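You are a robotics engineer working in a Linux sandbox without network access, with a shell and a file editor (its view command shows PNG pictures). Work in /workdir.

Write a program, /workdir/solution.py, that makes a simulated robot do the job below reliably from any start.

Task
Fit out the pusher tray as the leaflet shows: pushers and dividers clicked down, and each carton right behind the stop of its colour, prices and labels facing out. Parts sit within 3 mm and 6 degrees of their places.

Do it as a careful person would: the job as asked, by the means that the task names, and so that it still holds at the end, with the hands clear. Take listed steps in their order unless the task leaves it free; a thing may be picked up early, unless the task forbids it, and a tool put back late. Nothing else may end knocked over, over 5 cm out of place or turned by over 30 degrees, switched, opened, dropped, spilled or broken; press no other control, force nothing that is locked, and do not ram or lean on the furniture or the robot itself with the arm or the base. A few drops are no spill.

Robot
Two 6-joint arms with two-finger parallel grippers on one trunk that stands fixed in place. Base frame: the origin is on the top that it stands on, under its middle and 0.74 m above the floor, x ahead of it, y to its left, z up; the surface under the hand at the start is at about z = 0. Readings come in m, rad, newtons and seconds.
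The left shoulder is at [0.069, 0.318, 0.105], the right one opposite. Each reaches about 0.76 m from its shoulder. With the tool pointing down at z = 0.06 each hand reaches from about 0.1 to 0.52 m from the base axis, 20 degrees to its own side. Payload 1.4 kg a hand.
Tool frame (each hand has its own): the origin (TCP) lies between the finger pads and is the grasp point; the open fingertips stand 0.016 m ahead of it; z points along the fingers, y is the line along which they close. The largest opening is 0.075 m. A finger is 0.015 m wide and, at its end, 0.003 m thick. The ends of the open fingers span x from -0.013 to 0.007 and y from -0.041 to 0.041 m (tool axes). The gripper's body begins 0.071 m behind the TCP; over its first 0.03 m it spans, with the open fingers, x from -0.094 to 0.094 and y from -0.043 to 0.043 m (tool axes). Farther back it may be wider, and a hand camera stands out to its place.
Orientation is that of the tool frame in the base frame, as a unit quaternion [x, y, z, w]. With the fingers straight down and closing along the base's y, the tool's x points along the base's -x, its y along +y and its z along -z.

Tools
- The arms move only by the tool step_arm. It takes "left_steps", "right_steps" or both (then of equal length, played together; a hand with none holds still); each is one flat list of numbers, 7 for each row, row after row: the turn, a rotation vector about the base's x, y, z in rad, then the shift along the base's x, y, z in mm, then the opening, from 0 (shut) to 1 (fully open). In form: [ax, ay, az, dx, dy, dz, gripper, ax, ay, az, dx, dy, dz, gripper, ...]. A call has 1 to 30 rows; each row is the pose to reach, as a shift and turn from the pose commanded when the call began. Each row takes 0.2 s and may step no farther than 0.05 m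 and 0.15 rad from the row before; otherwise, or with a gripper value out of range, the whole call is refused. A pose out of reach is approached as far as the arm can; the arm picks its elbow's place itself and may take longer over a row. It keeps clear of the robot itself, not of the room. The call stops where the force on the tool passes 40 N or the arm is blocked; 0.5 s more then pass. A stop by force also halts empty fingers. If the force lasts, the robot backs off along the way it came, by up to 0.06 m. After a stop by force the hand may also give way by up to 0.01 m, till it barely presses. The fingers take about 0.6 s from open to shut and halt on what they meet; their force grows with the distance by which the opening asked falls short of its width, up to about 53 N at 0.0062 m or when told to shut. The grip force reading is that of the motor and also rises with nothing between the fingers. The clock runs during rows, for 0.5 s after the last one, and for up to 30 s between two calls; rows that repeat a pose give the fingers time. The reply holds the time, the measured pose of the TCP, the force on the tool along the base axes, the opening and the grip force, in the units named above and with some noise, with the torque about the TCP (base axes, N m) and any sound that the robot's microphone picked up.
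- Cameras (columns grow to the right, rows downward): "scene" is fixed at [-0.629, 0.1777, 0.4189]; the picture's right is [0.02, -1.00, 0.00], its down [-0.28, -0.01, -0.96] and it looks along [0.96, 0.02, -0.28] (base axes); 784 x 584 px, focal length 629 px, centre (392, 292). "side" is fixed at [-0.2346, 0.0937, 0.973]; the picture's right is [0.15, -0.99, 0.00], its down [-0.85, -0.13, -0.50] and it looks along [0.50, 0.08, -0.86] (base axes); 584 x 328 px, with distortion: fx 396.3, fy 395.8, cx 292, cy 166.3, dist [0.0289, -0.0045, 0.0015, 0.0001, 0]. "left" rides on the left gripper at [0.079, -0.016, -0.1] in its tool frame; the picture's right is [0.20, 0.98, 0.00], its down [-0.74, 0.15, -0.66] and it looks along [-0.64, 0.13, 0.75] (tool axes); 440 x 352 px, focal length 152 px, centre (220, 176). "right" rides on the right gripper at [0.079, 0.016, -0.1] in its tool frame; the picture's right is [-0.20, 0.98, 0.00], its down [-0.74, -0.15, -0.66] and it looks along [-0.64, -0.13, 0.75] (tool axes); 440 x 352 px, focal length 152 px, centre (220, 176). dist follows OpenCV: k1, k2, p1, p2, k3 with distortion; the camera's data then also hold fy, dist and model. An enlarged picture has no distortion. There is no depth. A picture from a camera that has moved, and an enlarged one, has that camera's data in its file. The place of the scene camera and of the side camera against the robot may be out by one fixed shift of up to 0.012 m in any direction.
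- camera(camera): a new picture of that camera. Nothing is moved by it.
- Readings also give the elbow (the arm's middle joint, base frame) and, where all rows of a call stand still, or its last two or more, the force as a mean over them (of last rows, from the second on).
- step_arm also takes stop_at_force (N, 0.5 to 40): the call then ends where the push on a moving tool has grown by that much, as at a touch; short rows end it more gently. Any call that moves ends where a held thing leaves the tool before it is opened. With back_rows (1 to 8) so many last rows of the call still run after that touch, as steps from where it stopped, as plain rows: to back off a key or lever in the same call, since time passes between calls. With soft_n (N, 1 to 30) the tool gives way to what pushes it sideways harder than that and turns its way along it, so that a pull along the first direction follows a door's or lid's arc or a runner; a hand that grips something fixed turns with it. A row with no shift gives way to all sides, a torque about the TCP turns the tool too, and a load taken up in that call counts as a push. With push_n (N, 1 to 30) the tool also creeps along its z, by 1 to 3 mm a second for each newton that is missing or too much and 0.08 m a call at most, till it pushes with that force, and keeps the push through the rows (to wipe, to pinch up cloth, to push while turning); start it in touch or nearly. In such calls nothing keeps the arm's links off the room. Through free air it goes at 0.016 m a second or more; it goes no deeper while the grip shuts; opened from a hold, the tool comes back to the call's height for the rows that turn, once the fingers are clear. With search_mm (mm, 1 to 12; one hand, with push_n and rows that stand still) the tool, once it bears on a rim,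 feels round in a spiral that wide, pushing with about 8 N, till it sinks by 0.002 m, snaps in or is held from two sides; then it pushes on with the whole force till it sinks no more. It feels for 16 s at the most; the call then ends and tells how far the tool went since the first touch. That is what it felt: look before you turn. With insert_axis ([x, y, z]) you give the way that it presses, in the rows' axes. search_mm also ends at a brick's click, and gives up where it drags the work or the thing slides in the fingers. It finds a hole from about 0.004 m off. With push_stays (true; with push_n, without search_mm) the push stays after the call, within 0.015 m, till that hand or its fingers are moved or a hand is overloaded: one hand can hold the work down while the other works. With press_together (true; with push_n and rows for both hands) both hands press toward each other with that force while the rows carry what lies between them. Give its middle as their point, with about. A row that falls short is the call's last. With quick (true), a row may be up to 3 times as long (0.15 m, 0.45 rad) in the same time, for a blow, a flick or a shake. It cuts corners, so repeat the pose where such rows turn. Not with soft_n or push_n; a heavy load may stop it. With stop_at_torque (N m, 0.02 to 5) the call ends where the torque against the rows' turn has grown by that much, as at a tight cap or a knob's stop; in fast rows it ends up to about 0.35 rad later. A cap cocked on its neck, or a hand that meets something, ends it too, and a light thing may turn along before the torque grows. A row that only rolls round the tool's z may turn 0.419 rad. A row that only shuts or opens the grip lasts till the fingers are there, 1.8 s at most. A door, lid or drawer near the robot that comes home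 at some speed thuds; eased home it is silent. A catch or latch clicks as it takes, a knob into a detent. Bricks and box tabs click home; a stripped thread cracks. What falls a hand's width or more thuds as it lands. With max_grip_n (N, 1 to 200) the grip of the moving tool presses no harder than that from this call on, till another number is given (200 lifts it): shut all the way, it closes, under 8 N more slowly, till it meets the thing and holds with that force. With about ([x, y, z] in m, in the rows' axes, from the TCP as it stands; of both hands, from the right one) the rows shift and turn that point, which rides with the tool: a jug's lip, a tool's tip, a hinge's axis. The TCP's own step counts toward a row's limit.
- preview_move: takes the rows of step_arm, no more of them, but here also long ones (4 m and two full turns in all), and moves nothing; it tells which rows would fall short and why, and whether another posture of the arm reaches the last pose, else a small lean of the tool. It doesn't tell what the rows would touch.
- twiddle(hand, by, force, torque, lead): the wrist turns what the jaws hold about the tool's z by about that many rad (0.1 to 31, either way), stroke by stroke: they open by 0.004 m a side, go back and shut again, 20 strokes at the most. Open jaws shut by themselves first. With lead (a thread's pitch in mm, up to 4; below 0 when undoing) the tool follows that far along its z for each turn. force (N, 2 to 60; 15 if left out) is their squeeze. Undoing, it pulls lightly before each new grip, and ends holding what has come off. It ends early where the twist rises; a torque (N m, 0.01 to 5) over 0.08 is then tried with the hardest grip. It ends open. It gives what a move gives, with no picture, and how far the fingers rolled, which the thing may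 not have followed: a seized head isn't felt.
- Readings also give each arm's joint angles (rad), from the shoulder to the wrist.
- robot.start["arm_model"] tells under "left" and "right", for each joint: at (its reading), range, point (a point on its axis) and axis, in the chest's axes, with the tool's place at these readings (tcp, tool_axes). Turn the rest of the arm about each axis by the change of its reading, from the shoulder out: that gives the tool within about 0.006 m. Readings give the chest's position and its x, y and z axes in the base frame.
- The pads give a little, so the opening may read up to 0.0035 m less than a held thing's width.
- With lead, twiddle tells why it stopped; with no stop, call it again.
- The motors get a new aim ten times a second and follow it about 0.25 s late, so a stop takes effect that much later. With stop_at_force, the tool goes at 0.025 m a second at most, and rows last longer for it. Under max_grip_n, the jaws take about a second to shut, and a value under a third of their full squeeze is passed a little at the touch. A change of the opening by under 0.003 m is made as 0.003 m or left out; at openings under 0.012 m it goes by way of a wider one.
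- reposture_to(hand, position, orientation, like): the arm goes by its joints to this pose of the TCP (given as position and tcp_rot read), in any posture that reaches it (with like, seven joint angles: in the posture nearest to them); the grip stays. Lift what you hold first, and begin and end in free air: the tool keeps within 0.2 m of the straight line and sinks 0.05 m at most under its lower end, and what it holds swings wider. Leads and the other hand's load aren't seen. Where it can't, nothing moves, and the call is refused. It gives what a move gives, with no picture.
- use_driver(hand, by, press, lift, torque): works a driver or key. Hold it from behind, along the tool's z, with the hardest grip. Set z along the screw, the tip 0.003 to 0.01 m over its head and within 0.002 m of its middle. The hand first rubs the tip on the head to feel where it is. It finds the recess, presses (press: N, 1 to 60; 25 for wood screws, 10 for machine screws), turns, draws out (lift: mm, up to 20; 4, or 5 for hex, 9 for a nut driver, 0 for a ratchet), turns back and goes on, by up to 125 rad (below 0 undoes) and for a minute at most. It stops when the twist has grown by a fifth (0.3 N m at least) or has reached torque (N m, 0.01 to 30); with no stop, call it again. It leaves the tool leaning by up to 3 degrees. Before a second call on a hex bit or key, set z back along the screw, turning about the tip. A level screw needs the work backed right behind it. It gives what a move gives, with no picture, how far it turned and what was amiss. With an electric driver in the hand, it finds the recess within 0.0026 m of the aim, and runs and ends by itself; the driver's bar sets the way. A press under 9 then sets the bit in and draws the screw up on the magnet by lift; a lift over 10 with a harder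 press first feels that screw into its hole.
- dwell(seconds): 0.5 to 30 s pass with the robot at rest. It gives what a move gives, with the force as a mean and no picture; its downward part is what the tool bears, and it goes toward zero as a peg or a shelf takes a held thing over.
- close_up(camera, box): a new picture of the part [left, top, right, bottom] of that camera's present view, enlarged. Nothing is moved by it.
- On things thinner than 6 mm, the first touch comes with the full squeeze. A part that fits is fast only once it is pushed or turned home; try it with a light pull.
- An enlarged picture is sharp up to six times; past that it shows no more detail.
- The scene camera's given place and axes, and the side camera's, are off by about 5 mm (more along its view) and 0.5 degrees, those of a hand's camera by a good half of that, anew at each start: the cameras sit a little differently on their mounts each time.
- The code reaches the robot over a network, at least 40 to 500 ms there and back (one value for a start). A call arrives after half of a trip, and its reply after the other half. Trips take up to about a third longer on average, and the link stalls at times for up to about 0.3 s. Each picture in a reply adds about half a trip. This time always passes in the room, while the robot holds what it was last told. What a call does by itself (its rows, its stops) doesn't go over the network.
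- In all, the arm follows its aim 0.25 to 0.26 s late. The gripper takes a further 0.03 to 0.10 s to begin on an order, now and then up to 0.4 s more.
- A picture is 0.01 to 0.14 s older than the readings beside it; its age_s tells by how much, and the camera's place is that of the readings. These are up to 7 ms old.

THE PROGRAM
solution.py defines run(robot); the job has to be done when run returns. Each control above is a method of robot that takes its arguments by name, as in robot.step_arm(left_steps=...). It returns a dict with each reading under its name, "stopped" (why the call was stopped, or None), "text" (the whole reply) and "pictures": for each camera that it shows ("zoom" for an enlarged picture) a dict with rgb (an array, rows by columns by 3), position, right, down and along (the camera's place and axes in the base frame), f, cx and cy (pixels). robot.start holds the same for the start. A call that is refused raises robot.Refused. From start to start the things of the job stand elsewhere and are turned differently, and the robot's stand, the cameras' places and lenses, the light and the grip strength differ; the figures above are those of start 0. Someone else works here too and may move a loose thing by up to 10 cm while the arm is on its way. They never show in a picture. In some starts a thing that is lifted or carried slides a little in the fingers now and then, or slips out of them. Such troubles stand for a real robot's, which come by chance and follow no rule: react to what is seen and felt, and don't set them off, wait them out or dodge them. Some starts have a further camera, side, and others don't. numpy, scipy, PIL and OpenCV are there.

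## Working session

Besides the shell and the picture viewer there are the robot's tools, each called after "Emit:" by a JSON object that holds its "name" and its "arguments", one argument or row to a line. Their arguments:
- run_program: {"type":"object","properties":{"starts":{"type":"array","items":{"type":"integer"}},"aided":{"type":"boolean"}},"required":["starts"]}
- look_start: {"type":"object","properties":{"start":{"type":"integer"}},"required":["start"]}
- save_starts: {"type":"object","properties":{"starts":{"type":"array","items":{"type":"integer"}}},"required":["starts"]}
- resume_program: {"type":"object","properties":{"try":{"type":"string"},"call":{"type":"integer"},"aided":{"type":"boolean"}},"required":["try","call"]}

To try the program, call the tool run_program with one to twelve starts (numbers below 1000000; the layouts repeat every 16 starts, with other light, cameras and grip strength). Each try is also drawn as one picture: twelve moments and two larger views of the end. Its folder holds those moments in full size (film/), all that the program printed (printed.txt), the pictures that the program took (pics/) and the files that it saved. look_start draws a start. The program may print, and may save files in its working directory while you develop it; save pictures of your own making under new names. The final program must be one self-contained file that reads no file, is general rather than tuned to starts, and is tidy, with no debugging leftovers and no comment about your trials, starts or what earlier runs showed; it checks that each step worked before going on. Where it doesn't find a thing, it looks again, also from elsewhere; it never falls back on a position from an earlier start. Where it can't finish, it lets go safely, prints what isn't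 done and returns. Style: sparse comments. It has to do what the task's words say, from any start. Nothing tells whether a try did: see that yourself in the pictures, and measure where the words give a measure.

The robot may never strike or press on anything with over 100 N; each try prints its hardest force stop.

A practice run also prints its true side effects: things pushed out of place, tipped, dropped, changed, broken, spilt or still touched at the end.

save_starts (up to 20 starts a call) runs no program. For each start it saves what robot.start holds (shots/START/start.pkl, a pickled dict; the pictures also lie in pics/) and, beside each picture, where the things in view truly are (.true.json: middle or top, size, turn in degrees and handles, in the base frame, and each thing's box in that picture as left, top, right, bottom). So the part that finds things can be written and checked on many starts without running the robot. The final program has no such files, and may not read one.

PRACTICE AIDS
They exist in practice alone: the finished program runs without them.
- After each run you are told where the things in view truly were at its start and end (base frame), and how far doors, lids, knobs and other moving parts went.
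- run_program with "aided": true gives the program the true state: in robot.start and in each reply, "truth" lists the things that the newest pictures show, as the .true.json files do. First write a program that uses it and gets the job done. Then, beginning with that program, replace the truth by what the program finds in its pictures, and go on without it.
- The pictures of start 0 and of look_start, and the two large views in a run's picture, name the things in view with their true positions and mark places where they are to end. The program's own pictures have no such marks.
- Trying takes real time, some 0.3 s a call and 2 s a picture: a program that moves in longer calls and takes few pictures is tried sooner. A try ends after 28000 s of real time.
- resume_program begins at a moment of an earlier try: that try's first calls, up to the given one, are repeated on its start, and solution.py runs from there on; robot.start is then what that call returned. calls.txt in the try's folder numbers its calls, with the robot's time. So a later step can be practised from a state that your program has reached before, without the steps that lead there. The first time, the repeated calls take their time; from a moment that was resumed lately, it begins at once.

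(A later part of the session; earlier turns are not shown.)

```bash
cd /workdir; cat src/42_kinds.py src/45_shot.py src/47_find.py src/50_world.py
```

```text
# ---------------------------------------------------------------- kinds of things

def rests_of(shape):
    """The poses in which a shape stays on a level top."""
    weights = [ConvexHull(s.corners).volume for s in shape.solids]
    centre = np.average([s.corners.mean(0) for s in shape.solids], axis=0, weights=weights)
    rests = []
    for *n, d in ConvexHull(shape.corners).equations:
        T = frame((0, 0, -d), Rotation.align_vectors([-UP], [n])[0].as_matrix())
        P, c = place(T, shape.corners), place(T, centre)
        margin = -(ConvexHull(P[P[:, 2] < 0.1 * MM, :2]).equations @ (*c[:2], 1)).max()
        if margin > 0.12 * c[2] and not any(R[2, :3] @ T[2, :3] > 0.995 for R in rests):
            rests.append(T)
    return sorted(rests, key=lambda T: -T[2, 2])


class Grasp:
    """The tool's pose on a thing, the width between the pads, their squeeze and how unwelcome the grasp is."""

    def __init__(self, G, width, squeeze, cost):
        self.G, self.width, self.squeeze, self.cost, self.mates = G, width, squeeze, cost, {}
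        self.opening, self.parting = min(OPEN, width + 0.024), min(OPEN, width + 0.011)


def pinch(point, axis, width, bite=8, squeeze=200, cost=0.0):
    """Grasps from all round a closing axis, with the fingertips so far beyond the point (mm)."""
    k = 'xyz'.index(axis)
    y, z = np.eye(3)[k], np.eye(3)[k - 1]
    G = frame(np.array(point) * MM, np.c_[np.cross(y, z), y, z])
    return [Grasp(G @ turn(y=a * DEG) @ turn(z=roll) @ shift(z=(bite - 16) * MM), width * MM, squeeze, cost)
            for a in range(0, 360, 15) for roll in (0, PI)]


class Kind:
    """A sort of thing. Its flips leave its shape as it is; its marks tell them apart."""

    def __init__(self, name, shape, stuff, axes='', rests=None, marks=None, pinches=()):
        self.name, self.shape, self.marks, self.pinches = name, shape, marks, pinches
        self.stuff = [STUFF[s] for s in stuff]
        self.flips = [np.eye(4)] + [frame(shape.middle) @ turn(**{a: PI}) @ frame(-shape.middle) for a in axes]
        self.rests = rests or rests_of(shape)

    def distance(self, A, B):
        P = self.shape.corners
        return min(np.linalg.norm(place(A @ F, P) - place(B, P), axis=1).max() for F in self.flips)

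    def settled(self, T):
        """The nearest pose of rest."""
        m = place(T, self.shape.middle)
        R = min((R @ F for R in self.rests for F in self.flips),
                key=lambda R: np.linalg.norm(R[2, :3] - T[2, :3]) + 10 * abs(place(R, self.shape.middle)[2] - m[2]))
        R = turn(z=yaw_of(T @ inv(R))) @ R
        return shift(*(m - place(R, self.shape.middle))[:2]) @ R

    @cached_property
    def grasps(self):
        """The grasps in which only the pads touch the thing."""
        grasps = sum(self.pinches, [])
        G, width = np.array([g.G for g in grasps]), np.array([g.width for g in grasps])
        body = [(G, PALM)] + [(G @ shift(0.079, y, -0.1), CAMERA) for y in (-0.016, 0.016)]
        own = [(np.eye(4), self.shape)]
        fine = (room(fingers(G, width + 6 * MM), own) > 0.5 * MM) & (room(body, own) > 8 * MM)
        return list(itertools.compress(grasps, fine))

    @cached_property
    def templates(self):
        """For each pose of rest on the table, points on the thing and points just beside it."""
        rng, templates = np.random.default_rng(0), []
        for R in self.rests:
            raised = place(R, self.shape.corners)[:, 2].min() > 0.005
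            if raised or any(np.allclose((R @ F)[2], S[2], atol=0.004) for S, _, _ in templates for F in self.flips):
                continue
            R = shift(*-place(R, self.shape.middle)[:2]) @ R
            on = rng.permutation(place(R, self.shape.skin(0.007)))
            on = on[on[:, 2] < 0.1]
            off = on[rng.integers(len(on), size=2000)] + unit(rng.normal(size=(2000, 3))) * 0.018
            off = off[(self.shape.distance(place(inv(R), off)) > 0.011) & (off[:, 2] > 0) & (off[:, 2] < 0.1)]
            templates.append((R, on[:110], off[:70]))
        return templates


def marks(shape, front, back):
    """Points on both faces, their normals, and whether they are printed over; front and back take x and z in mm."""
    w, d, h = shape.corners.max(0) / MM
    x, z = np.mgrid[8 - w:w - 7.9:(w - 8) / 2, 4:h - 3:4].reshape(2, -1)
    return (np.vstack([np.c_[x, 0 * x + y, z] for y in (-d, d)]) * MM, np.repeat([(0, -1, 0), (0, 1, 0)], len(x), 0),
            np.r_[front(x, z), back(x, z)])


def stop_kind(c):
    price = marks(STOPS[c], lambda x, z: abs(z - 31) < 9, lambda x, z: z < 0)
    side = WIDTH[c] / 2 - 9
    pinches = [pinch((x, 0, z), 'y', 4, bite, cost=abs(x) / 40 + (z != 34) / 2)
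               for x in (-side, 0, side) for z, bite in ((39, 6), (34, 8), (10, 8))]
    pinches += [pinch((0, 0, 22), 'x', WIDTH[c], 2, 20, 1), pinch((0, 0, 22), 'z', 44, 2, 20, 1)]
    return Kind(c + ' stop', STOPS[c], [c], 'zxy', [shift(z=0.012)] + rests_of(STOPS[c]), price, pinches)


def carton_kind(c):
    label = marks(CARTONS[c], lambda x, z: (abs(z - 71) < 16) | (np.hypot(x, z - 33) < 0.28 * WIDTH[c]),
                  lambda x, z: abs(z - 18.5) < 13)
    pinches = [pinch((x, 0, z), 'y', 30, 8, 9, 0.1 * (x != 0)) for x, z in ((0, 77), (-9, 77), (9, 77), (0, 48), (0, 19))]
    pinches += [pinch((0, 0, z), 'x', WIDTH[c], 8, 9, (WIDTH[c] - 36) / 30) for z in (77, 48, 19)]
    return Kind(c + ' carton', CARTONS[c], [c], 'zxy', marks=label, pinches=pinches)


UPRIGHT = [np.eye(4)]
TRAY_KIND = Kind('tray', TRAY, ['dark'], rests=UPRIGHT)
LEAFLET_KIND = Kind('leaflet', LEAFLET, ['grey', 'dark'], rests=UPRIGHT)
HOLDER_KIND = Kind('stop holder', HOLDER, ['wood'], 'z', UPRIGHT)
PUSHER_KIND = Kind('pusher', PUSHER, ['grey', 'dark'], pinches=[
    pinch((0, 65, 20), 'x', 25), pinch((0, 70, 23), 'x', 25, cost=0.6), pinch((0, -45, 5), 'x', 28, 3, cost=3), pinch((0, 0, 5), 'x', 28, 3, cost=3),
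    pinch((0, -45, 5), 'z', 10, 6, cost=2), pinch((0, 0, 5), 'z', 10, 6, cost=2)])
DIVIDER_KIND = Kind('divider', DIVIDER, ['grey'], 'z', pinches=[
    *(pinch((0, y, 34), 'x', 3, cost=(y / 50) ** 2) for y in (-60, -25, 0, 25, 60)),
    *(pinch((0, y, 26), 'z', 52, 5, 25, 1 + (y / 50) ** 2) for y in (-40, 0, 40))])
STOP_KINDS = {c: stop_kind(c) for c in LANES}
CARTON_KINDS = {c: carton_kind(c) for c in LANES}


# ---------------------------------------------------------------- looking

class Shot:
    """The pictures that a hand camera took from one place."""

    def __init__(self, arm, other, data):
        self.arm, self.q = arm, backward(camera_pose(data) @ inv(arm.mount), arm.foot)
        self.postures = [(arm, self.q, arm.gap), (other, other.q, other.gap)]
        self.effect = effect(lambda trim: arm.camera(self.q, trim), arm.trim)
        arm.tables.append(table_colour(data['rgb']))
        self.wide = Picture(data, np.median(arm.tables[:30], axis=0))
        self.pictures = [self.wide]

    @property
    def C(self):
        return self.arm.camera(self.q)

    def robot(self):
        return MAST + [piece for arm, q, gap in self.postures
                       for piece in arm.body(q, gap) + [(frame(arm.foot), ARM_FOOT)]]

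    def views(self, others):
        C, others = self.C, others + self.robot()
        return [(pic, C, others) for pic in self.pictures]

    def detail(self, P, scene):
        """For each point the picture that shows it best, its place there and the pixels to a metre (0 if hidden)."""
        C = self.C
        X = place(inv(C), P)
        far = np.linalg.norm(X, axis=1)
        f = np.array([pic.f * pic.shows(X) for pic in self.pictures])
        best, fine = f.argmax(0), f.max(0) / far
        i = np.flatnonzero(fine)
        fine[i] *= cast(scene + self.robot(), C[:3, 3], unit(P[i] - C[:3, 3]))[0] > far[i] - 4 * MM
        return best, np.array([pic.pixel(X) for pic in self.pictures])[best, np.arange(len(P))], fine

    def enlarge(self, middle, size):
        corner = np.clip(middle - size / 2, 0, self.wide.size - size)
        reply = self.arm.robot.close_up(camera=self.arm.side, box=np.r_[corner, corner + size].astype(int).tolist())
        self.pictures.append(Picture(reply['pictures']['zoom'], self.wide.table))

    def enlarge_on(self, P):
        X = place(inv(self.C), P)
        uv = self.wide.pixel(X[self.wide.shows(X)])
        if len(uv):
            share = max(((np.ptp(uv, axis=0) + 30) / self.wide.size).max(), 0.25)
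            if share < 0.75:
                self.enlarge((uv.min(0) + uv.max(0)) / 2, share * self.wide.size)


def lookouts(arm):
    """Postures with the camera looking down from above all that stands on the table."""
    Q = np.random.default_rng(0).uniform((-2.4, -0.9, 0.7, 0.7, 1.0, -1.9), (2.7, 0.9, 2.4, 1.45, 2.14, 1.9), (9000, 6))
    hand = arm.hand(arm.tool(Q), OPEN)
    return Q[(lowest(hand) > 0.13) & (hand[0][0][:, 2, 2] < -0.55)]


def sharpness(C, P):
    """How well cameras at C would show the points, from 0 to 1, if nothing stood between."""
    X = carried(inv(C), P)
    far = np.linalg.norm(X, axis=-1)
    u, v = X[..., 0] / X[..., 2], X[..., 1] / X[..., 2]
    inside = (X[..., 2] > 0) & (np.abs(u) < 1.25) & (v > -1.05) & (v < -0.12)
    steep = (C[..., 2, 3:] - P[:, 2]) / far
    return inside * np.minimum(1, 0.3 / far) ** 2 * ((steep - 0.35) / 0.3).clip(0, 1)


class Evidence:
    """What the shots say fills each cell over the table, leaving out what known things explain."""

    CELL = np.array([0.005, 0.005, 0.008])

    def __init__(self, shots, known, area):
        low, high = area.min(0)[:2] - 0.14, area.max(0)[:2] + 0.14
        self.origin = np.r_[low, 0.004]
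        self.size = np.r_[np.ceil((high - low) / self.CELL[:2]), 13].astype(int)
        self.P = P = np.float32(self.origin + np.indices(self.size).reshape(3, -1).T * self.CELL)
        self.inside = (cKDTree(area[:, :2]).query(P[::13, :2])[0] < 0.075).reshape(self.size[:2])
        self.votes = np.zeros((len(STUFF), len(P)), np.float32)
        for shot in shots:
            C, scene = shot.C, known + shot.robot()
            X = place(np.float32(inv(C)), P)
            far = np.linalg.norm(X, axis=1)
            left = (far < 0.65) & (C[2, 3] - P[:, 2] > 0.33 * far)
            for pic in shot.pictures[::-1]:
                i = np.flatnonzero(left)
                i = i[pic.shows(X[i], 1)]
                left[i] = False
                grid = np.stack(np.meshgrid(*(np.arange(2, n, 4) for n in pic.size)), -1)
                depth, rgb = cast(scene, C[:3, 3], pic.ray(grid.reshape(-1, 2)) @ C[:3, :3].T)
                depth = cv2.erode(depth.reshape(grid.shape[:2]), np.ones((3, 3)))
                expected = cv2.dilate(classify(rgb).reshape(depth.shape), np.ones((3, 3)))
                u, v = pic.pixel(X[i]).astype(int).T
                stuff, cell = pic.stuff[v, u], (v // 4, u // 4)
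                bare = (stuff == STUFF['table']) | (stuff == STUFF['dark']) & (stuff == expected[cell])
                new = (far[i] < depth[cell] + 0.005) & (bare | (stuff != expected[cell]))
                stuff[bare] = STUFF['table']
                self.votes[stuff[new], i[new]] += np.minimum(1, pic.f / far[i[new]] / 900)
        for T, shape in known:
            self.explain(T, shape)

    def explain(self, T, shape):
        X = place(inv(T), self.P)
        i = np.flatnonzero(np.linalg.norm(X - shape.middle, axis=1) < shape.radius + 0.02)
        self.votes[:, i[shape.distance(X[i]) < min(0.002 + 0.04 * shape.radius, 0.015)]] = 0

    def field(self, kind):
        E = (self.votes[kind.stuff].sum(0) - 1.5 * self.votes[STUFF['table']]) / (self.votes.sum(0) + 0.3)
        return E.reshape(self.size)

    def support(self, kind, T):
        cells = np.round((place(T, kind.shape.points) - self.origin) / self.CELL).astype(int).clip(0, self.size - 1)
        return self.field(kind)[tuple(cells.T)].mean()

    def guesses(self, kind, count, yaws=np.arange(0, 360, 5) * DEG):
        """The poses in which the kind's shape matches the cells best."""
        pad = int(kind.shape.radius / self.CELL[0]) + 6
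        E = np.pad(self.field(kind), ((pad, pad), (pad, pad), (0, 0)))
        strides, found = np.array(E.strides) // E.itemsize, []
        for R, on, off in kind.templates:
            level = int(on[np.linalg.norm(on[:, :2], axis=1).argmin(), 2] / self.CELL[2])
            cells = np.argwhere(cv2.dilate(E[..., level].copy(), np.ones((3, 3))) * np.pad(self.inside, pad) > 0.2)
            for yaw in yaws if len(cells) else []:
                a, b = (np.take(E, (cells @ strides[:2])[:, None] + (np.round(
                    (place(turn(z=yaw), P) - (0, 0, 0.004)) / self.CELL).astype(int) @ strides)) for P in (on, off))
                score = a.mean(1) - np.maximum(1.1 * b, 0.15 * b).mean(1)
                for k in np.argsort(-score)[:150]:
                    if score[k] > 0:
                        found.append((score[k], *self.origin[:2] + (cells[k] - pad) * self.CELL[:2], yaw, R))
        guesses, places = [], []
        for score, x, y, yaw, R in sorted(found, key=lambda f: -f[0])[:5000]:
            T = flat(x, y, yaw) @ R
            near = [S for S, at in zip(guesses, places) if np.hypot(x - at[0], y - at[1]) < 0.07]
            if len(near) < 4 and all(kind.distance(T, S) > 0.014 + 0.05 * kind.shape.radius for S in near):
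                guesses.append(T)
                places.append((x, y))
                if len(guesses) == count:
                    break
        return guesses


class Match:
    """A guess of where a thing rests, fitted to the shots that show it best."""

    def __init__(self, kind, T, shots, others, reach=8, most=4):
        shape = kind.shape
        P = place(T, shape.points[::len(shape.points) // 50 + 1])
        worth = [np.minimum(shot.detail(P, others)[2], 1200).mean() for shot in shots]
        shots = [shots[i] for i in np.argsort(worth)[::-1][:most] if worth[i] > max(60, 0.4 * max(worth))]
        views = [[v for v in shot.views(others) if v[0].shows(place(inv(v[1]), P)).any()] for shot in shots]
        prior = belief(T, 1.5 * reach * MM, 1.2 * MM, 0.4 * DEG, 1.5 * reach * MM / shape.radius)
        T = Fit([v for some in views for v in some], shape, T, prior, np.geomspace(reach, 2, 5), 11).T
        prior = belief(T, 2.5 * MM, 2 * MM, 0.5 * DEG, 1 * DEG)
        self.fits = {shot: Fit(some, shape, T, prior, (3, 2, 1.3, 0.8)) for shot, some in zip(shots, views)}
        self.kind, self.T = kind, kind.settled(T)
        self.seen = sum(fit.seen for fit in self.fits.values())
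        self.score = sum(fit.hits for fit in self.fits.values()) / (self.seen + 10)


def facing(kind, T, shots, others):
    """The flip of a pose that fits the print on the thing best, and by how much."""
    P, normals, printed = kind.marks
    merit = np.array([0.0 if F[2, 2] > 0 else -2.0 for F in kind.flips])
    for shot in shots:
        if np.linalg.norm(shot.C[:3, 3] - T[:3, 3]) < 0.45 and shot.wide.shows(place(inv(shot.C), T[:3, 3])):
            for k, F in enumerate(kind.flips):
                X = place(T @ F, P)
                slant = (unit(shot.C[:3, 3] - X) * (normals @ (T @ F)[:3, :3].T)).sum(1)
                best, uv, fine = shot.detail(X, others)
                weight = (fine * slant / 300 - 0.4).clip(0, 1)
                i = np.flatnonzero(weight)
                stuff = np.array([pic.stuff for pic in shot.pictures])[(best[i], *uv[i].astype(int).T[::-1])]
                merit[k] -= 0.2 * weight[i] @ ((stuff != kind.stuff[0]) != printed[i])
    order = np.argsort(-merit)
    return kind.flips[order[0]], merit[order[0]] - merit[order[1]]


# ---------------------------------------------------------------- the table and what stands on it

CRUISE = 0.13
CANOPY = Shape([box(-170, 170, -150, 140, 0, 350)])


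class Thing:
    """A thing of the job: not found, resting at a spot, held by an arm or fitted into the tray."""

    def __init__(self, kind):
        self.kind, self.shape, self.name = kind, kind.shape, kind.name
        self.spot = self.arm = self.grasp = self.grip = self.seat = self.last = self.home = None
        self.banned, self.match, self.presses_due = [], 0.0, 0

    @property
    def T(self):
        if self.arm:
            return self.arm.tool() @ self.grip
        if self.seat:
            return self.spot.T @ self.seat.at
        return self.spot and self.spot.T

    def take(self, arm, grasp, grip):
        self.leave(None)
        self.arm, self.grasp, self.grip, arm.load = arm, grasp, grip, self

    def leave(self, spot, seat=None):
        if self.T is not None:
            self.last = self.T
        if self.arm:
            self.arm.load = None
        self.arm, self.spot, self.seat = None, spot, seat


class World:
    """What is known of the things, and how the arms get about among them."""

    def __init__(self, robot):
        self.robot = robot
        self.arms = [Arm(robot, side) for side in ('left', 'right')]
        kinds = [TRAY_KIND, LEAFLET_KIND, HOLDER_KIND, *CARTON_KINDS.values(), *STOP_KINDS.values()]
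        self.things = [Thing(kind) for kind in kinds + 3 * [PUSHER_KIND] + 4 * [DIVIDER_KIND]]
        self.tray, self.leaflet, self.holder = self.things[:3]
        self.bounds, self.floor, self.table = [], 0.1, None

    def other(self, arm):
        return self.arms[arm is self.arms[0]]

    def scene(self, *but):
        return [(t.T, t.shape) for t in self.things if t.T is not None and t not in but]

    def fixtures(self, but=None):
        return self.bounds + MAST + [(frame(arm.foot), ARM_FOOT) for arm in self.arms if arm is not but]

    def space(self, arm, but=None, parked=False):
        """What the arm has to keep clear of, with the other arm as it stands or parked."""
        other, load = self.other(arm), arm.load is not but and arm.load
        body = other.body(self.rest_posture(other), OPEN) if parked else other.body(other.q, other.gap)
        return Space(arm, self.scene(but, arm.load, self.leaflet) + self.fixtures(arm) + body,
                     load and (load.grip, load.shape), self.floor)

    def free_spots(self, thing, count):
        """Upright poses, well clear of all else, on the part of the table that is known to be there."""
        low, high = self.table.min_bound, self.table.max_bound
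        X = np.array([flat(*p) for p in np.random.default_rng(0).uniform((*low, 0), (*high, 2 * PI), (20 * count, 3))])
        corners = carried(X, thing.shape.corners)[..., :2]
        X = X[(corners @ self.table.equations[:, :2].T + self.table.equations[:, 2]).max((1, 2)) < 0]
        return X[room([(X, thing.shape)], self.scene(thing) + self.fixtures()) >= AMPLE][:count]

    def rest_posture(self, arm):
        side = np.sign(arm.foot[1])
        Q = np.array([(side * a, -0.62 - back, 1.95 + back, 1.42, PI / 2, 0)
                      for back in (0, 0.25, 0.45) for a in (1.0, 0.5, 1.6, 2.2, 0)] + [(side * 2.5, 0, 1.5, 1.35, PI / 2, 0)])
        body = arm.body(Q, OPEN)
        over_tray = room(body, [(self.tray.T, CANOPY)] if self.tray.spot else [])
        return Q[(np.minimum(room(body, self.bounds + MAST), 0.025) + 0.1 * over_tray).argmax()]

    def travel(self, arm, q, opening=None):
        space, gap = self.space(arm), max(arm.gap, opening or 0)
        for floor in (min(CRUISE, *space.height(np.array([arm.aim, q]))) - 0.024, 0):
            space.floor = max(floor, self.floor)
            waypoints = space.route(arm.aim, q, gap)
            if waypoints:
                return arm.move(waypoints + [q], opening)
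        raise NoWay(f'no free way for the {arm.side} arm')

    def ladder(self, arm, T, gap):
        """Postures straight up from a tool pose, to above all that stands on the table if the arm gets there."""
        poses = shifted(T, np.arange(0, 0.17, 0.016)[:, None] * UP)
        Q, space = arm.leaning(poses, poses[:, :3, 3]), self.space(arm)
        clear = space.clearance(Q, gap, True)
        fine = (slack(Q) > 0.02) & (clear > np.minimum(0.012, np.maximum.accumulate(clear) - 3 * MM))
        fine[1:] &= space.height(Q[:-1]) < CRUISE
        fine[0] = True
        return list(Q[np.logical_and.accumulate(fine)])

    def descend(self, arm, T, opening=None):
        self.park(self.other(arm))
        rungs = self.ladder(arm, T, opening or arm.gap)
        self.travel(arm, rungs[-1], opening)
        if len(rungs) > 1:
            arm.move(rungs[-2::-1] + rungs[:1])

    def ascend(self, arm):
        rungs = self.ladder(arm, arm.tool(arm.aim), arm.gap)
        if len(rungs) > 1:
            arm.move(rungs[1:])

    def park(self, arm):
        q = self.rest_posture(arm)
        if np.abs(arm.aim - q).max() > 0.1:
            self.ascend(arm)
            self.travel(arm, q)
```

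```bash
cd /workdir; cat src/52_survey.py
```

```text
# ---------------------------------------------------------------- finding the things

def nearby(T, step, heights=(0,)):
    return [shift(x, y, z) @ T for x, y in itertools.product((0, -step, step), repeat=2) for z in heights]


@lru_cache
def assembly(seats):
    """The tray as one shape with the parts of these seats."""
    return Shape(TRAY.solids + [Solid(place(seat.at, s.corners) / MM, s.bevel / MM, s.rgb)
                                for seat in seats for s in seat.kind.shape.solids])


def best_fit(views, shape, starts, prior, reach):
    """The best of several fits in the first view, refined in all; prior gives the belief for each start."""
    T = max((Fit(views[:1], shape, S, prior(S), np.geomspace(reach, 1, 5), 9) for S in starts), key=lambda fit: fit.score).T
    return Fit(views, shape, T, prior(T), (2.5, 2, 1.5, 1, 0.7))


class Survey(World):
    """Finds the things and keeps track of them with the hand cameras."""

    def __init__(self, robot):
        super().__init__(robot)
        self.lookouts = {arm: lookouts(arm) for arm in self.arms}
        self.sightings = []

    def shoot(self, arm):
        return Shot(arm, self.other(arm), self.robot.camera(camera=arm.side)['pictures'][arm.side])

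    def outlook(self, arm, P, need, earlier):
        """The free posture, unlike the earlier ones, that best shows the points; and how well it shows each."""
        Q, space = self.lookouts[arm], self.space(arm)
        C = arm.camera(Q)
        worth = sharpness(C, P)
        bias = np.exp(-0.06 * np.abs(Q - arm.q) @ (2, 1, 1, 1, 1, 0.5))
        for q in earlier:
            bias *= 1 - np.exp(-np.sum((C - arm.camera(q))[:, :3, 3] ** 2, 1) / 0.16 ** 2 - np.sum((Q - q) ** 2, 1) / 1.6 ** 2)
        gain, best = bias * (worth @ need), (0, None, None)
        for i in np.argsort(-gain)[:200]:
            if gain[i] > 1.1 * best[0] and space.clearance(Q[i, None], arm.gap)[0] > 0.022:
                to = P - C[i, :3, 3]
                depth = cast(space.obstacles + arm.body(Q[i], arm.gap), C[i, :3, 3], unit(to))[0]
                shown = worth[i] * (depth > np.linalg.norm(to, axis=1) - 0.025)
                if bias[i] * (shown @ need) > best[0]:
                    best = bias[i] * (shown @ need), Q[i], shown
        return best[1:]

    def tour(self, arm, P, most, enough=0.0, earlier=()):
        """Yields shots of the points from several sides, until they have been seen well enough."""
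        self.park(self.other(arm))
        self.ascend(arm)
        need, earlier = np.ones(len(P)), list(earlier)
        for _ in range(most):
            q, shown = self.outlook(arm, P, need / need.mean(), earlier)
            if q is None or need.mean() < enough:
                return
            earlier.append(q)
            try:
                self.travel(arm, q, None if arm.load else OPEN)
            except NoWay:
                continue
            need *= 1 - 0.6 * shown
            yield self.shoot(arm)

    def scan(self, P, most):
        """Shots of a part of the table, each arm taking the points nearer to it."""
        far, shots = cdist(P, [arm.foot for arm in self.arms]), []
        for k in (1, 0):
            mine = (far.argmin(1) == k) & (far.min(1) > 0.1)
            for shot in self.tour(self.arms[k], P[mine], most, 0.1) if mine.sum() > 2 else ():
                for u in (0.25, 0.75):
                    shot.enlarge(shot.wide.size * (u, 0.25), shot.wide.size / 2)
                shots.append(shot)
        return shots

    def inspect(self, P, count, earlier=()):
        """Close shots of one thing."""
        shots = []
        for arm in sorted(self.arms, key=lambda arm: np.linalg.norm(arm.foot - P.mean(0)) + bool(arm.load)):
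            for shot in self.tour(arm, P, count - len(shots), earlier=[s.q for s in earlier if s.arm is arm]):
                shot.enlarge_on(P)
                shots.append(shot)
            if len(shots) == count:
                break
        return shots

    def rise(self):
        for arm in self.arms:
            T = arm.tool()
            lifted = arm.joints(frame((*T[:2, 3], max(T[2, 3], 0.165)), T[:3, :3]))
            lifted[3] = min(lifted[3], 1.5)
            arm.move([lifted, np.array([arm.q[0], -0.62, 1.95, 1.42, PI / 2, 0])])

    def lock_on(self, shot, T, spread):
        """Fits the tray in a shot whose camera may be turned by that much."""
        C, grid = shot.C, np.arange(-3, 4) * 2 * DEG
        starts = [C @ turn(a, b) @ inv(C) @ T for a in grid for b in grid if np.hypot(a, b) < spread + DEG]
        return best_fit(shot.views([]), TRAY, starts, lambda S: belief(S, 0.02, 0.01, 0.05, 0.05), 7)

    def tray_in(self, shot):
        area = np.mgrid[-0.1:0.7:0.05, -0.5:0.7:0.05].reshape(2, -1).T
        guesses = Evidence([shot], [], area).guesses(TRAY_KIND, 6)
        fits = [Fit(shot.views([])[:1], TRAY, S, belief(S, 0.03, 0.02, 0.08, 0.1), (16, 11, 8, 5, 3, 2, 1), 10)
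                for T in guesses for S in (T @ turn(z=k * PI / 2) for k in range(4))]
        fits = [self.lock_on(shot, fit.T, 2 * DEG) for fit in sorted(fits, key=lambda fit: -fit.score)[:4]]
        return [fit for fit in fits if fit.seen > 70]

    def find_tray(self):
        fits = []
        for arm, heading in itertools.product(self.arms, (0, -0.8, -0.4, 0.6, -1.3)):
            self.travel(arm, np.array([heading * np.sign(arm.foot[1]), -0.3, 1.75, 1.43, PI / 2, 0]))
            fits += self.tray_in(self.shoot(arm))
            best = max(fits, key=lambda fit: fit.score, default=None)
            log('tray?', arm.side, heading, best and (round(best.score, 2), round(best.seen), best.T[:3, 3] * 1e3))  #D
            if best and best.score > (0.6 if heading == 0 else 0.5):
                self.tray.spot = Spot(TRAY_KIND.settled(best.T))
                return arm
        raise Trouble('the tray was not found')

    def calibrate(self, arm):
        good, P = 0, place(self.tray.T, [(x, y, 0.022) for x in (-0.1, 0, 0.1) for y in (-0.09, 0.085)])
        for shot in self.tour(arm, P, 14):
            shot.enlarge_on(place(self.tray.T, TRAY.corners * 1.1))
            fit = self.lock_on(shot, self.tray.T, (6, 6, 4, 2, 2, 2)[good] * DEG)
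            log('tray', arm.side, round(fit.score, 2), round(fit.seen), offset(self.tray.T, fit.T) * U)  #D
            if fit.score > 0.4 and fit.seen > 100:
                good += 1
                self.sightings.append(Sighting(shot, self.tray.spot, fit))
                adjust(self.arms, self.sightings)
                self.bounds = [(self.tray.T, WALL), (self.tray.T, LEAFLET_ZONE)]
            if good == 6:
                return
        if good < 3:
            raise Trouble(f'the {arm.side} camera does not make out the tray')

    def fixed(self):
        """The parts that have clicked into the tray."""
        return [t for t in self.things if t.seat and t.seat.button is not None and not t.presses_due]

    def tray_moved(self, T):
        spot = Spot(TRAY_KIND.settled(T))
        for thing in self.things:
            if thing.seat or thing is self.tray:
                thing.spot = spot

    def tray_fit(self, shot):
        """The tray as fitted to a shot. If it isn't there, it is searched for."""
        T, fixed = self.tray.T, self.fixed()
        views, shape = shot.views(self.scene(self.tray, *fixed)), assembly(tuple(t.seat for t in fixed))
        fit = best_fit(views, shape, nearby(T, 3 * MM), lambda S: belief(S, 0.004, 0.003, 0.01, 0.01), 3.5)
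        if fit.score < 0.5:
            starts = [S @ turn(z=a * DEG) for S in nearby(T, 8 * MM) for a in (-3, 0, 3)]
            fit = max(fit, best_fit(views, shape, starts, lambda S: belief(S, 0.008, 0.003, 0.01, 0.04), 6), key=lambda f: f.score)
        log('   tray', '%.2f' % fit.score, round(fit.seen), offset(T, fit.T) * U)  #D
        keep('tray', shot, fit)  #D
        if fit.score < 0.36:
            self.seek_tray(Kind('tray', shape, ['dark', 'grey'], rests=UPRIGHT))
            raise Trouble('the tray was not where it had been')
        if np.linalg.norm((fit.T - T)[:2, 3]) > 4 * MM or abs(yaw_of(inv(T) @ fit.T)) > 0.9 * DEG:
            self.tray_moved(fit.T)
        self.sightings.append(Sighting(shot, self.tray.spot, fit))
        return fit

    def seek_tray(self, kind):
        P = self.area()
        P = P[np.linalg.norm(P - self.tray.T[:3, 3], axis=1) < 0.2]
        shots, others = self.scan(self.unhidden(P), 3), self.scene(self.tray, *(t for t in self.things if t.seat))
        guesses = Evidence(shots, others + self.bounds[:1], P).guesses(kind, 8, yaw_of(self.tray.T) + np.arange(-42, 43, 3) * DEG)
        best = max((Match(kind, T, shots, others) for T in [self.tray.T] + guesses), key=lambda match: match.score)
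        log('   tray again', '%.2f' % best.score, offset(self.tray.T, best.T) * U)  #D
        if best.score > 0.4:
            self.tray_moved(best.T)

    def adopt(self, thing, match):
        self.sightings = [s for s in self.sightings if s.spot is not thing.spot]
        thing.leave(Spot(match.T))
        self.sightings += [Sighting(shot, thing.spot, fit) for shot, fit in match.fits.items()
                           if fit.score > 0.4 and thing is not self.leaflet]

    def vacant(self, kind, T):
        P = place(T, kind.shape.points)
        return all((t.shape.distance(place(inv(t.T), P)) < (3 * MM if t.kind is kind else -2 * MM)).mean() < 0.3
                   for t in self.things if t.T is not None)

    def best_match(self, kind, evidence, shots, count):
        if kind is LEAFLET_KIND:
            guesses = evidence.guesses(kind, 10, yaw_of(self.tray.T) + np.arange(-20, 21, 2.5) * DEG)
        else:
            guesses = evidence.guesses(kind, count)
        if kind in STOP_KINDS.values() and self.holder.spot:
            pockets = [self.holder.T @ shift(x, 0, 0.012) for x in POCKETS]
            guesses.insert(0, max(pockets, key=lambda T: evidence.support(kind, T)))
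        best = None
        for T in guesses:
            match = Match(kind, T, shots, self.scene(), 14 if kind is LEAFLET_KIND else 8)
            if self.vacant(kind, match.T) and (best is None or match.score > best.score):
                best = match
                if best.score > 0.64:
                    break
        return best and max(best, Match(kind, best.T, shots, self.scene(), 4), key=lambda match: match.score)

    def missing(self):
        return [t for t in self.things if t.T is None]

    def find(self, shots, P):
        """Searches the shots for the missing things, round the points. What is doubtful gets a closer look."""
        sought = self.missing()
        for attempt in range(4):
            if not self.missing() or not shots:
                break
            evidence, failed = Evidence(shots, self.scene() + self.bounds[:1], P), set()
            for thing in self.missing():
                match = thing.kind not in failed and self.best_match(thing.kind, evidence, shots, 12 + 10 * attempt)
                sure = 0.3 if thing is self.leaflet else 0.55
                if match and attempt and 0.2 < match.score < sure:
                    closer = self.inspect(place(match.T, thing.shape.corners), 2)
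                    match = Match(thing.kind, match.T, closer or shots, self.scene())
                    shots, sure = shots + closer, min(sure, 0.45)
                log('find', attempt, thing.name, match and ('%.2f' % match.score, round(match.seen), match.T[:3, 3] * 1e3, match.T[2, :3]))  #D
                if match and match.score > sure:
                    self.adopt(thing, match)
                    evidence.explain(match.T, thing.shape)
                else:
                    failed.add(thing.kind)
        adjust(self.arms, self.sightings)
        for thing in sought:
            if thing.spot:
                self.refine(thing, shots)
        adjust(self.arms, self.sightings)

    def refine(self, thing, shots):
        """Fits a found thing once more, and tells its front from its back."""
        closer, others = [], self.scene(thing)
        for _ in range(4):
            T = Match(thing.kind, thing.T, shots + closer, others, 4).T
            flip, margin = facing(thing.kind, T, shots + closer, others) if thing.kind.marks else (np.eye(4), 9)
            log('refine', thing.name, offset(thing.T, T) * U, round(margin, 1))  #D
            if margin > 3.5:
                break
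            closer += self.inspect(place(T, thing.shape.corners), 2, closer)
        self.adopt(thing, Match(thing.kind, T @ flip, shots + closer, others, 3))

    def area(self):
        """Points over the part of the table that the things may stand on."""
        grid = np.mgrid[-0.46:0.55:0.05, -0.27:0.36:0.05, 0.03:0.04].reshape(3, -1).T
        return place(self.bounds[0][0], grid)

    def unhidden(self, P):
        T, shape = self.bounds[1]
        return P[shape.distance(place(inv(T), P)) > -0.03]

    def survey(self):
        self.rise()
        first = self.find_tray()
        self.bounds = [(self.tray.T, WALL), (self.tray.T, LEAFLET_ZONE)]
        for arm in (first, self.other(first)):
            self.calibrate(arm)
        self.find(self.scan(self.unhidden(self.area()), 12), self.area())
        if self.leaflet.spot:
            self.bounds[1] = self.leaflet.T, LEAFLET_BULK
        known = self.scene(self.leaflet) + [(frame(arm.foot), ARM_FOOT) for arm in self.arms]
        self.table = ConvexHull(np.vstack([place(T, shape.corners)[:, :2] for T, shape in known]))
        self.floor = 0.0

    def review(self, shots, things):
        """Forgets those of the things that the shots should show and don't. Tells whether there were any."""
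        gone = []
        for thing in things:
            match = Match(thing.kind, thing.T, shots, self.scene(thing), 6, 2)
            log('   review', thing.name, '%.2f' % match.score, round(match.seen), '%.1f' % (1e3 * thing.kind.distance(thing.T, match.T)))  #D
            if match.seen > 40 and (match.score < 0.25 or match.score > 0.5 and thing.kind.distance(thing.T, match.T) > 0.014):
                gone.append(thing)
        for thing in gone:
            thing.leave(None)
        return bool(gone)

    def loose(self, P=None, reach=0.0):
        """The things that rest outside the tray; all, or those near the points."""
        return [t for t in self.things[2:] if t.spot and not t.seat
                and (P is None or t.shape.distance(place(inv(t.T), P)).min() < reach)]

    def seek(self):
        """Looks for the missing things round where they last were, then farther and farther."""
        for reach in (0.13, 0.26, 2.0):
            lost = [t for t in self.missing() if t is not self.leaflet]
            if not lost:
                return
            P = self.area()
            if all(t.last is not None for t in lost):
                P = P[cdist(P[:, :2], [place(t.last, t.shape.middle)[:2] for t in lost]).min(1) < reach]
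            shots = self.scan(self.unhidden(P), 3 + len(P) // 25) if len(P) else []
            if shots:
                self.review(shots, self.loose(P, 0.03))
                self.find(shots, P)
```

```bash
cd /workdir; cat src/55_plan.py
```

```text
# ---------------------------------------------------------------- choosing grasps

class Seat:
    """A place in the tray, the offsets by which a part comes in and where it is pressed to click (mm), and how hard the
    hand that holds it pushes (N)."""

    def __init__(self, kind, at, entry, push=0, button=None):
        self.kind, self.at, self.push = kind, shift(*np.array(at) * MM), push
        self.entry = [shift(*np.array(e) * MM) for e in entry]
        self.button = None if button is None else shift(*np.array(button) * MM)

    @staticmethod
    def posture(arm, S, E, G):
        X = S @ E
        return arm.leaning(X @ G, X[:3, 3]) if E[2, 3] > 0.03 else arm.joints(X @ G)


def stages():
    walls, lanes = lane_places()
    return [[Seat(PUSHER_KIND, (x, 0, FLOOR), [(0, 0, 16)], 8, (0, -12, 10)) for x in lanes],
            [Seat(DIVIDER_KIND, (x, 0, FLOOR), [(aside, 0, 82), (0, 0, 16)], 35, (0, 0, 52))
             for x, aside in zip(walls, (-5, 2, 2, 0))],
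            [Seat(STOP_KINDS[c], (x, -90.7, FLOOR), [(0, 0, 20)], 11) for x, c in zip(lanes, LANES)],
            [Seat(CARTON_KINDS[c], (x, -73, 22.3), [(0, 42, 54), (0, 42, 8), (0, 9, 5)]) for x, c in zip(lanes, LANES)]]


STAGES = stages()
DONE, ONWARD = -2, -1


def levelled(T, gap, skew=0.0):
    """Tool poses set to close level (or at a skew) and raised off the table; and whether that took but little."""
    y = unit(T[..., :3, 1] * (1, 1, 0) + (1e-6, 0, 0))
    x = unit(np.cross(y, T[..., :3, 2]) + (0, 1e-6, 0))
    if skew:
        axis = np.cross(y, UP)
        x, y = (v * np.cos(skew) + np.cross(axis, v) * np.sin(skew)
                + axis * (axis * v).sum(-1, keepdims=True) * (1 - np.cos(skew)) for v in (x, y))
    L = T.copy()
    L[..., :3, :3] = np.stack([x, y, np.cross(x, y)], -1)
    L = shifted(L, 8 * MM * (T - L)[..., :3, 2])
    lift = np.maximum(0, -carried(L, np.array([(-0.011, 0, 0.016), (0.007, 0, 0.016)]))[..., 2].min(-1))
    L = shifted(L, lift[..., None] * UP)
    return L, (np.abs(T[..., 2, 1]) < 0.25) & (lift < 7 * MM) & (L[..., 2, 2] < -0.2) & (lowest(fingers(L, gap)) > -0.5 * MM)


def widened(opening, skew):
    return np.minimum(OPEN, opening + 0.028 * abs(skew))


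def strain(arm, Q):
    """What the first of the postures costs, with all of them within the joints' range."""
    margin = slack(Q)
    tool = forward(Q[0])[3][..., 2, :3]
    cost = 2 * (1 - margin[0] / 0.25).clip(0) ** 2 + (1 - margin.min(0) / 0.06).clip(0)
    cost += 0.8 * (1 + tool[..., 2]) + 1.5 * (tool @ arm.mount[:3, 2] + 0.7).clip(0)
    return np.where(margin.min(0) > 0.02, cost, np.inf)


class Planner:
    """Finds the cheapest chain of grasps that takes a thing to a goal, by way of the table or from hand to hand.

    A hold is an arm with a grasp. The goals are seats, or poses on the table."""

    def __init__(self, world, thing, goals):
        self.world, self.thing, self.goals = world, thing, goals
        self.grasps = thing.kind.grasps + ([thing.grasp] if thing.arm else [])
        self.G, self.opening, self.parting, self.extra = (
            np.array([getattr(g, name) for g in self.grasps]) for name in ('G', 'opening', 'parting', 'cost'))
        self.holds = list(itertools.product(world.arms, self.grasps))
        self.spaces = {arm: world.space(arm, thing, parked=True) for arm in world.arms}
        self.checked = set()

    def tightness(self, arm, Q, gap, cost, least, ample):
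        """Adds to the costs for postures that come close to something."""
        i = np.flatnonzero(np.isfinite(cost))
        if len(i):
            clear = self.spaces[arm].clearance(Q[:, i].reshape(-1, 6), np.tile(gap[i], len(Q)), True)
            clear = clear.reshape(len(Q), -1).min(0)
            cost[i] += np.where(clear > least, 4 * (1 - clear / ample).clip(0) ** 2, np.inf)
        return cost

    def on_table(self, arm, X, skew=0.0, k=slice(None)):
        T, fine = levelled(X @ self.G[k], widened(self.opening[k], skew), skew)
        high = shifted(T, 0.07 * UP)
        Q = np.array([arm.joints(T), arm.joints(shifted(T, 0.03 * UP)), arm.leaning(high, high[..., :3, 3])])
        return Q, np.where(fine, strain(arm, Q) + self.extra[k], np.inf)

    def in_air(self, arm, X, k=slice(None)):
        Q = np.array([arm.joints(X @ self.G[k] @ shift(z=-back)) for back in (0, 0.03, 0.07)])
        margin = slack(Q).min(0)
        cost = 2 * (1 - margin / 0.3).clip(0) ** 2 + 0.5 * (1 + (X @ self.G[k])[..., 2, 2])
        return Q, np.where(margin > 0.08, cost + self.extra[k], np.inf)

    def table_cost(self, arm, X, skew=0.0):
        Q, cost = self.on_table(arm, X, skew)
        return self.tightness(arm, Q, widened(self.opening, skew), cost + abs(skew) * 4, 2 * MM, 15 * MM)

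    @cached_property
    def picks(self):
        """What it costs to pick the thing up with each hold, and the skew for it. A standing divider gives way."""
        X = self.thing.T
        skews = np.array([0, -12, 12, -24, 24, -36, 36] if self.thing.kind is DIVIDER_KIND and X[2, 2] > 0.9 else [0]) * DEG
        cost = np.array([np.concatenate([self.table_cost(arm, X, skew) for arm in self.world.arms]) for skew in skews])
        cost[:, [hold in self.thing.banned for hold in self.holds]] = np.inf
        return cost.min(0), skews[cost.argmin(0)]

    def seat_cost(self, arm, S, seat, flip):
        G = flip @ self.G
        Q = np.array([seat.posture(arm, S, E, G) for E in [np.eye(4), *seat.entry, shift(z=0.04)]])
        cost = np.where(levelled(S @ G, self.parting)[1], strain(arm, Q) + self.extra, np.inf)
        return self.tightness(arm, Q, self.parting, cost, 0.5 * MM, 8 * MM)

    @cached_property
    def ends(self):
        """The ways to finish as (goal, the thing's pose there), and what each costs with each hold."""
        kind, ends, costs = self.thing.kind, [], []
        for goal in self.goals:
            for F in kind.flips[:2 if kind is DIVIDER_KIND else 1]:
                seat = isinstance(goal, Seat)
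                X = self.world.tray.T @ goal.at if seat else goal
                ends.append((goal, X @ F))
                costs.append(np.concatenate([self.seat_cost(arm, X, goal, F) if seat else self.table_cost(arm, X @ F)
                                             for arm in self.world.arms]))
        return ends, np.array(costs)

    @cached_property
    def stations(self):
        """Poses for a change of grasp, whether each is in the air, and what each costs with each hold."""
        world, rng = self.world, np.random.default_rng(len(self.thing.banned))
        spots = world.free_spots(self.thing, 300) if self.thing.kind not in STOP_KINDS.values() else np.zeros((0, 4, 4))
        P = rng.uniform((0.14, -0.15, 0.17), (0.42, 0.2, 0.34), (3000, 3))
        P = P[np.min([shape.distance(place(inv(T), P)) for T, shape in world.fixtures()], axis=0) > 0.12][:1200]
        air = np.array([frame(p, R) for p, R in zip(P, Rotation.random(len(P), rng).as_matrix())])
        air = air @ frame(-self.thing.shape.middle)
        cost = [np.vstack([way(arm, X)[1] + toll for way, poses, toll in ((self.on_table, spots, 1.5), (self.in_air, air, 3))
                           for X in np.array_split(poses[:, None], 24)]) for arm in world.arms]
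        return np.concatenate([spots, air]), np.arange(len(cost[0])) >= len(spots), np.hstack(cost)

    def fellows(self, n):
        """The holds that can take the thing from hold n in the air."""
        arm, grasp = self.holds[n]
        other = self.world.other(arm)
        if arm not in grasp.mates:
            count, hand = len(self.thing.kind.grasps), arm.hand(grasp.G, grasp.parting)
            grasp.mates[arm] = room(other.hand(self.G[:count], self.opening[:count]), hand, 3) > 7 * MM
        mates = np.append(grasp.mates[arm], False)[:len(self.grasps)]
        return np.concatenate([mates & (a is other) for a in self.world.arms])

    def posture(self, s, n):
        X, aloft, _ = self.stations
        arm, grasp = self.holds[n]
        return (self.in_air if aloft[s] else self.on_table)(arm, X[s], k=n % len(self.grasps))[0], grasp.opening

    def works(self, s, n, m):
        """Checks a change from hold n to hold m; what fails is struck from the costs."""
        _, aloft, cost = self.stations
        for k in (n, m):
            if (s, k) not in self.checked and cost[s, k] < np.inf:
                self.checked.add((s, k))
                if self.spaces[self.holds[k][0]].clearance(*self.posture(s, k), True).min() < 0.016:
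                    cost[s, k] = np.inf
            if cost[s, k] == np.inf:
                return False
        for j, k in ((n, m), (m, n)) if aloft[s] else ():
            (Q, gap), other = self.posture(s, k), self.holds[k][0]
            if Space(self.holds[j][0], other.body(Q[0], gap)).clearance(*self.posture(s, j)).min() < 4 * MM:
                cost[s, m] = np.inf
                return False
        return True

    def search(self, most=np.inf):
        """The plan's cost and its steps as (arm, grasp, pose at which it ends, how), or None."""
        thing, (ends, finish) = self.thing, self.ends
        if thing.arm:
            begin = np.array([0 if hold == (thing.arm, thing.grasp) else np.inf for hold in self.holds])
        else:
            begin = self.picks[0]
        last = finish.min(0)
        guess = np.minimum(last, last.min() + 3)
        heap = sorted((c + guess[n], c, n, -1, -1) for n, c in enumerate(begin) if c + guess[n] < np.inf)
        reached, checks = {}, 0

        def offer(n, targets):
            _, aloft, cost = self.stations
            s = np.flatnonzero(cost[:, n] < np.inf)
            total = cost[s, n, None] + cost[np.ix_(s, targets)]
            total[np.ix_(aloft[s], ~self.fellows(n)[targets])] = np.inf
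            for k in np.flatnonzero(total.min(0, initial=np.inf) < np.inf):
                c = reached[n][0] + total[:, k].min()
                heapq.heappush(heap, (c + guess[targets[k]], c, targets[k], n, s[total[:, k].argmin()]))

        while heap and heap[0][0] < most and checks < 600:
            _, c, m, n, s = heapq.heappop(heap)
            if m == DONE:
                goal, X = ends[finish[:, n].argmin()]
                steps = [(*self.holds[n], X, goal)]
                while reached[n][1] >= 0:
                    _, n, s = reached[n]
                    steps.insert(0, (*self.holds[n], self.stations[0][s], 'air' if self.stations[1][s] else 'table'))
                return c, steps, 0.0 if thing.arm else self.picks[1][n]
            if m == ONWARD:
                offer(n, [k for k in range(len(self.holds)) if k not in reached])
            elif m not in reached:
                checks += n >= 0
                if n >= 0 and not self.works(s, n, m):
                    offer(n, [m])
                    continue
                reached[m] = c, n, s
                heapq.heappush(heap, (c + last[m], c + last[m], DONE, m, -1))
                heapq.heappush(heap, (c + last.min() + 3, c, ONWARD, m, -1))
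        return None
```

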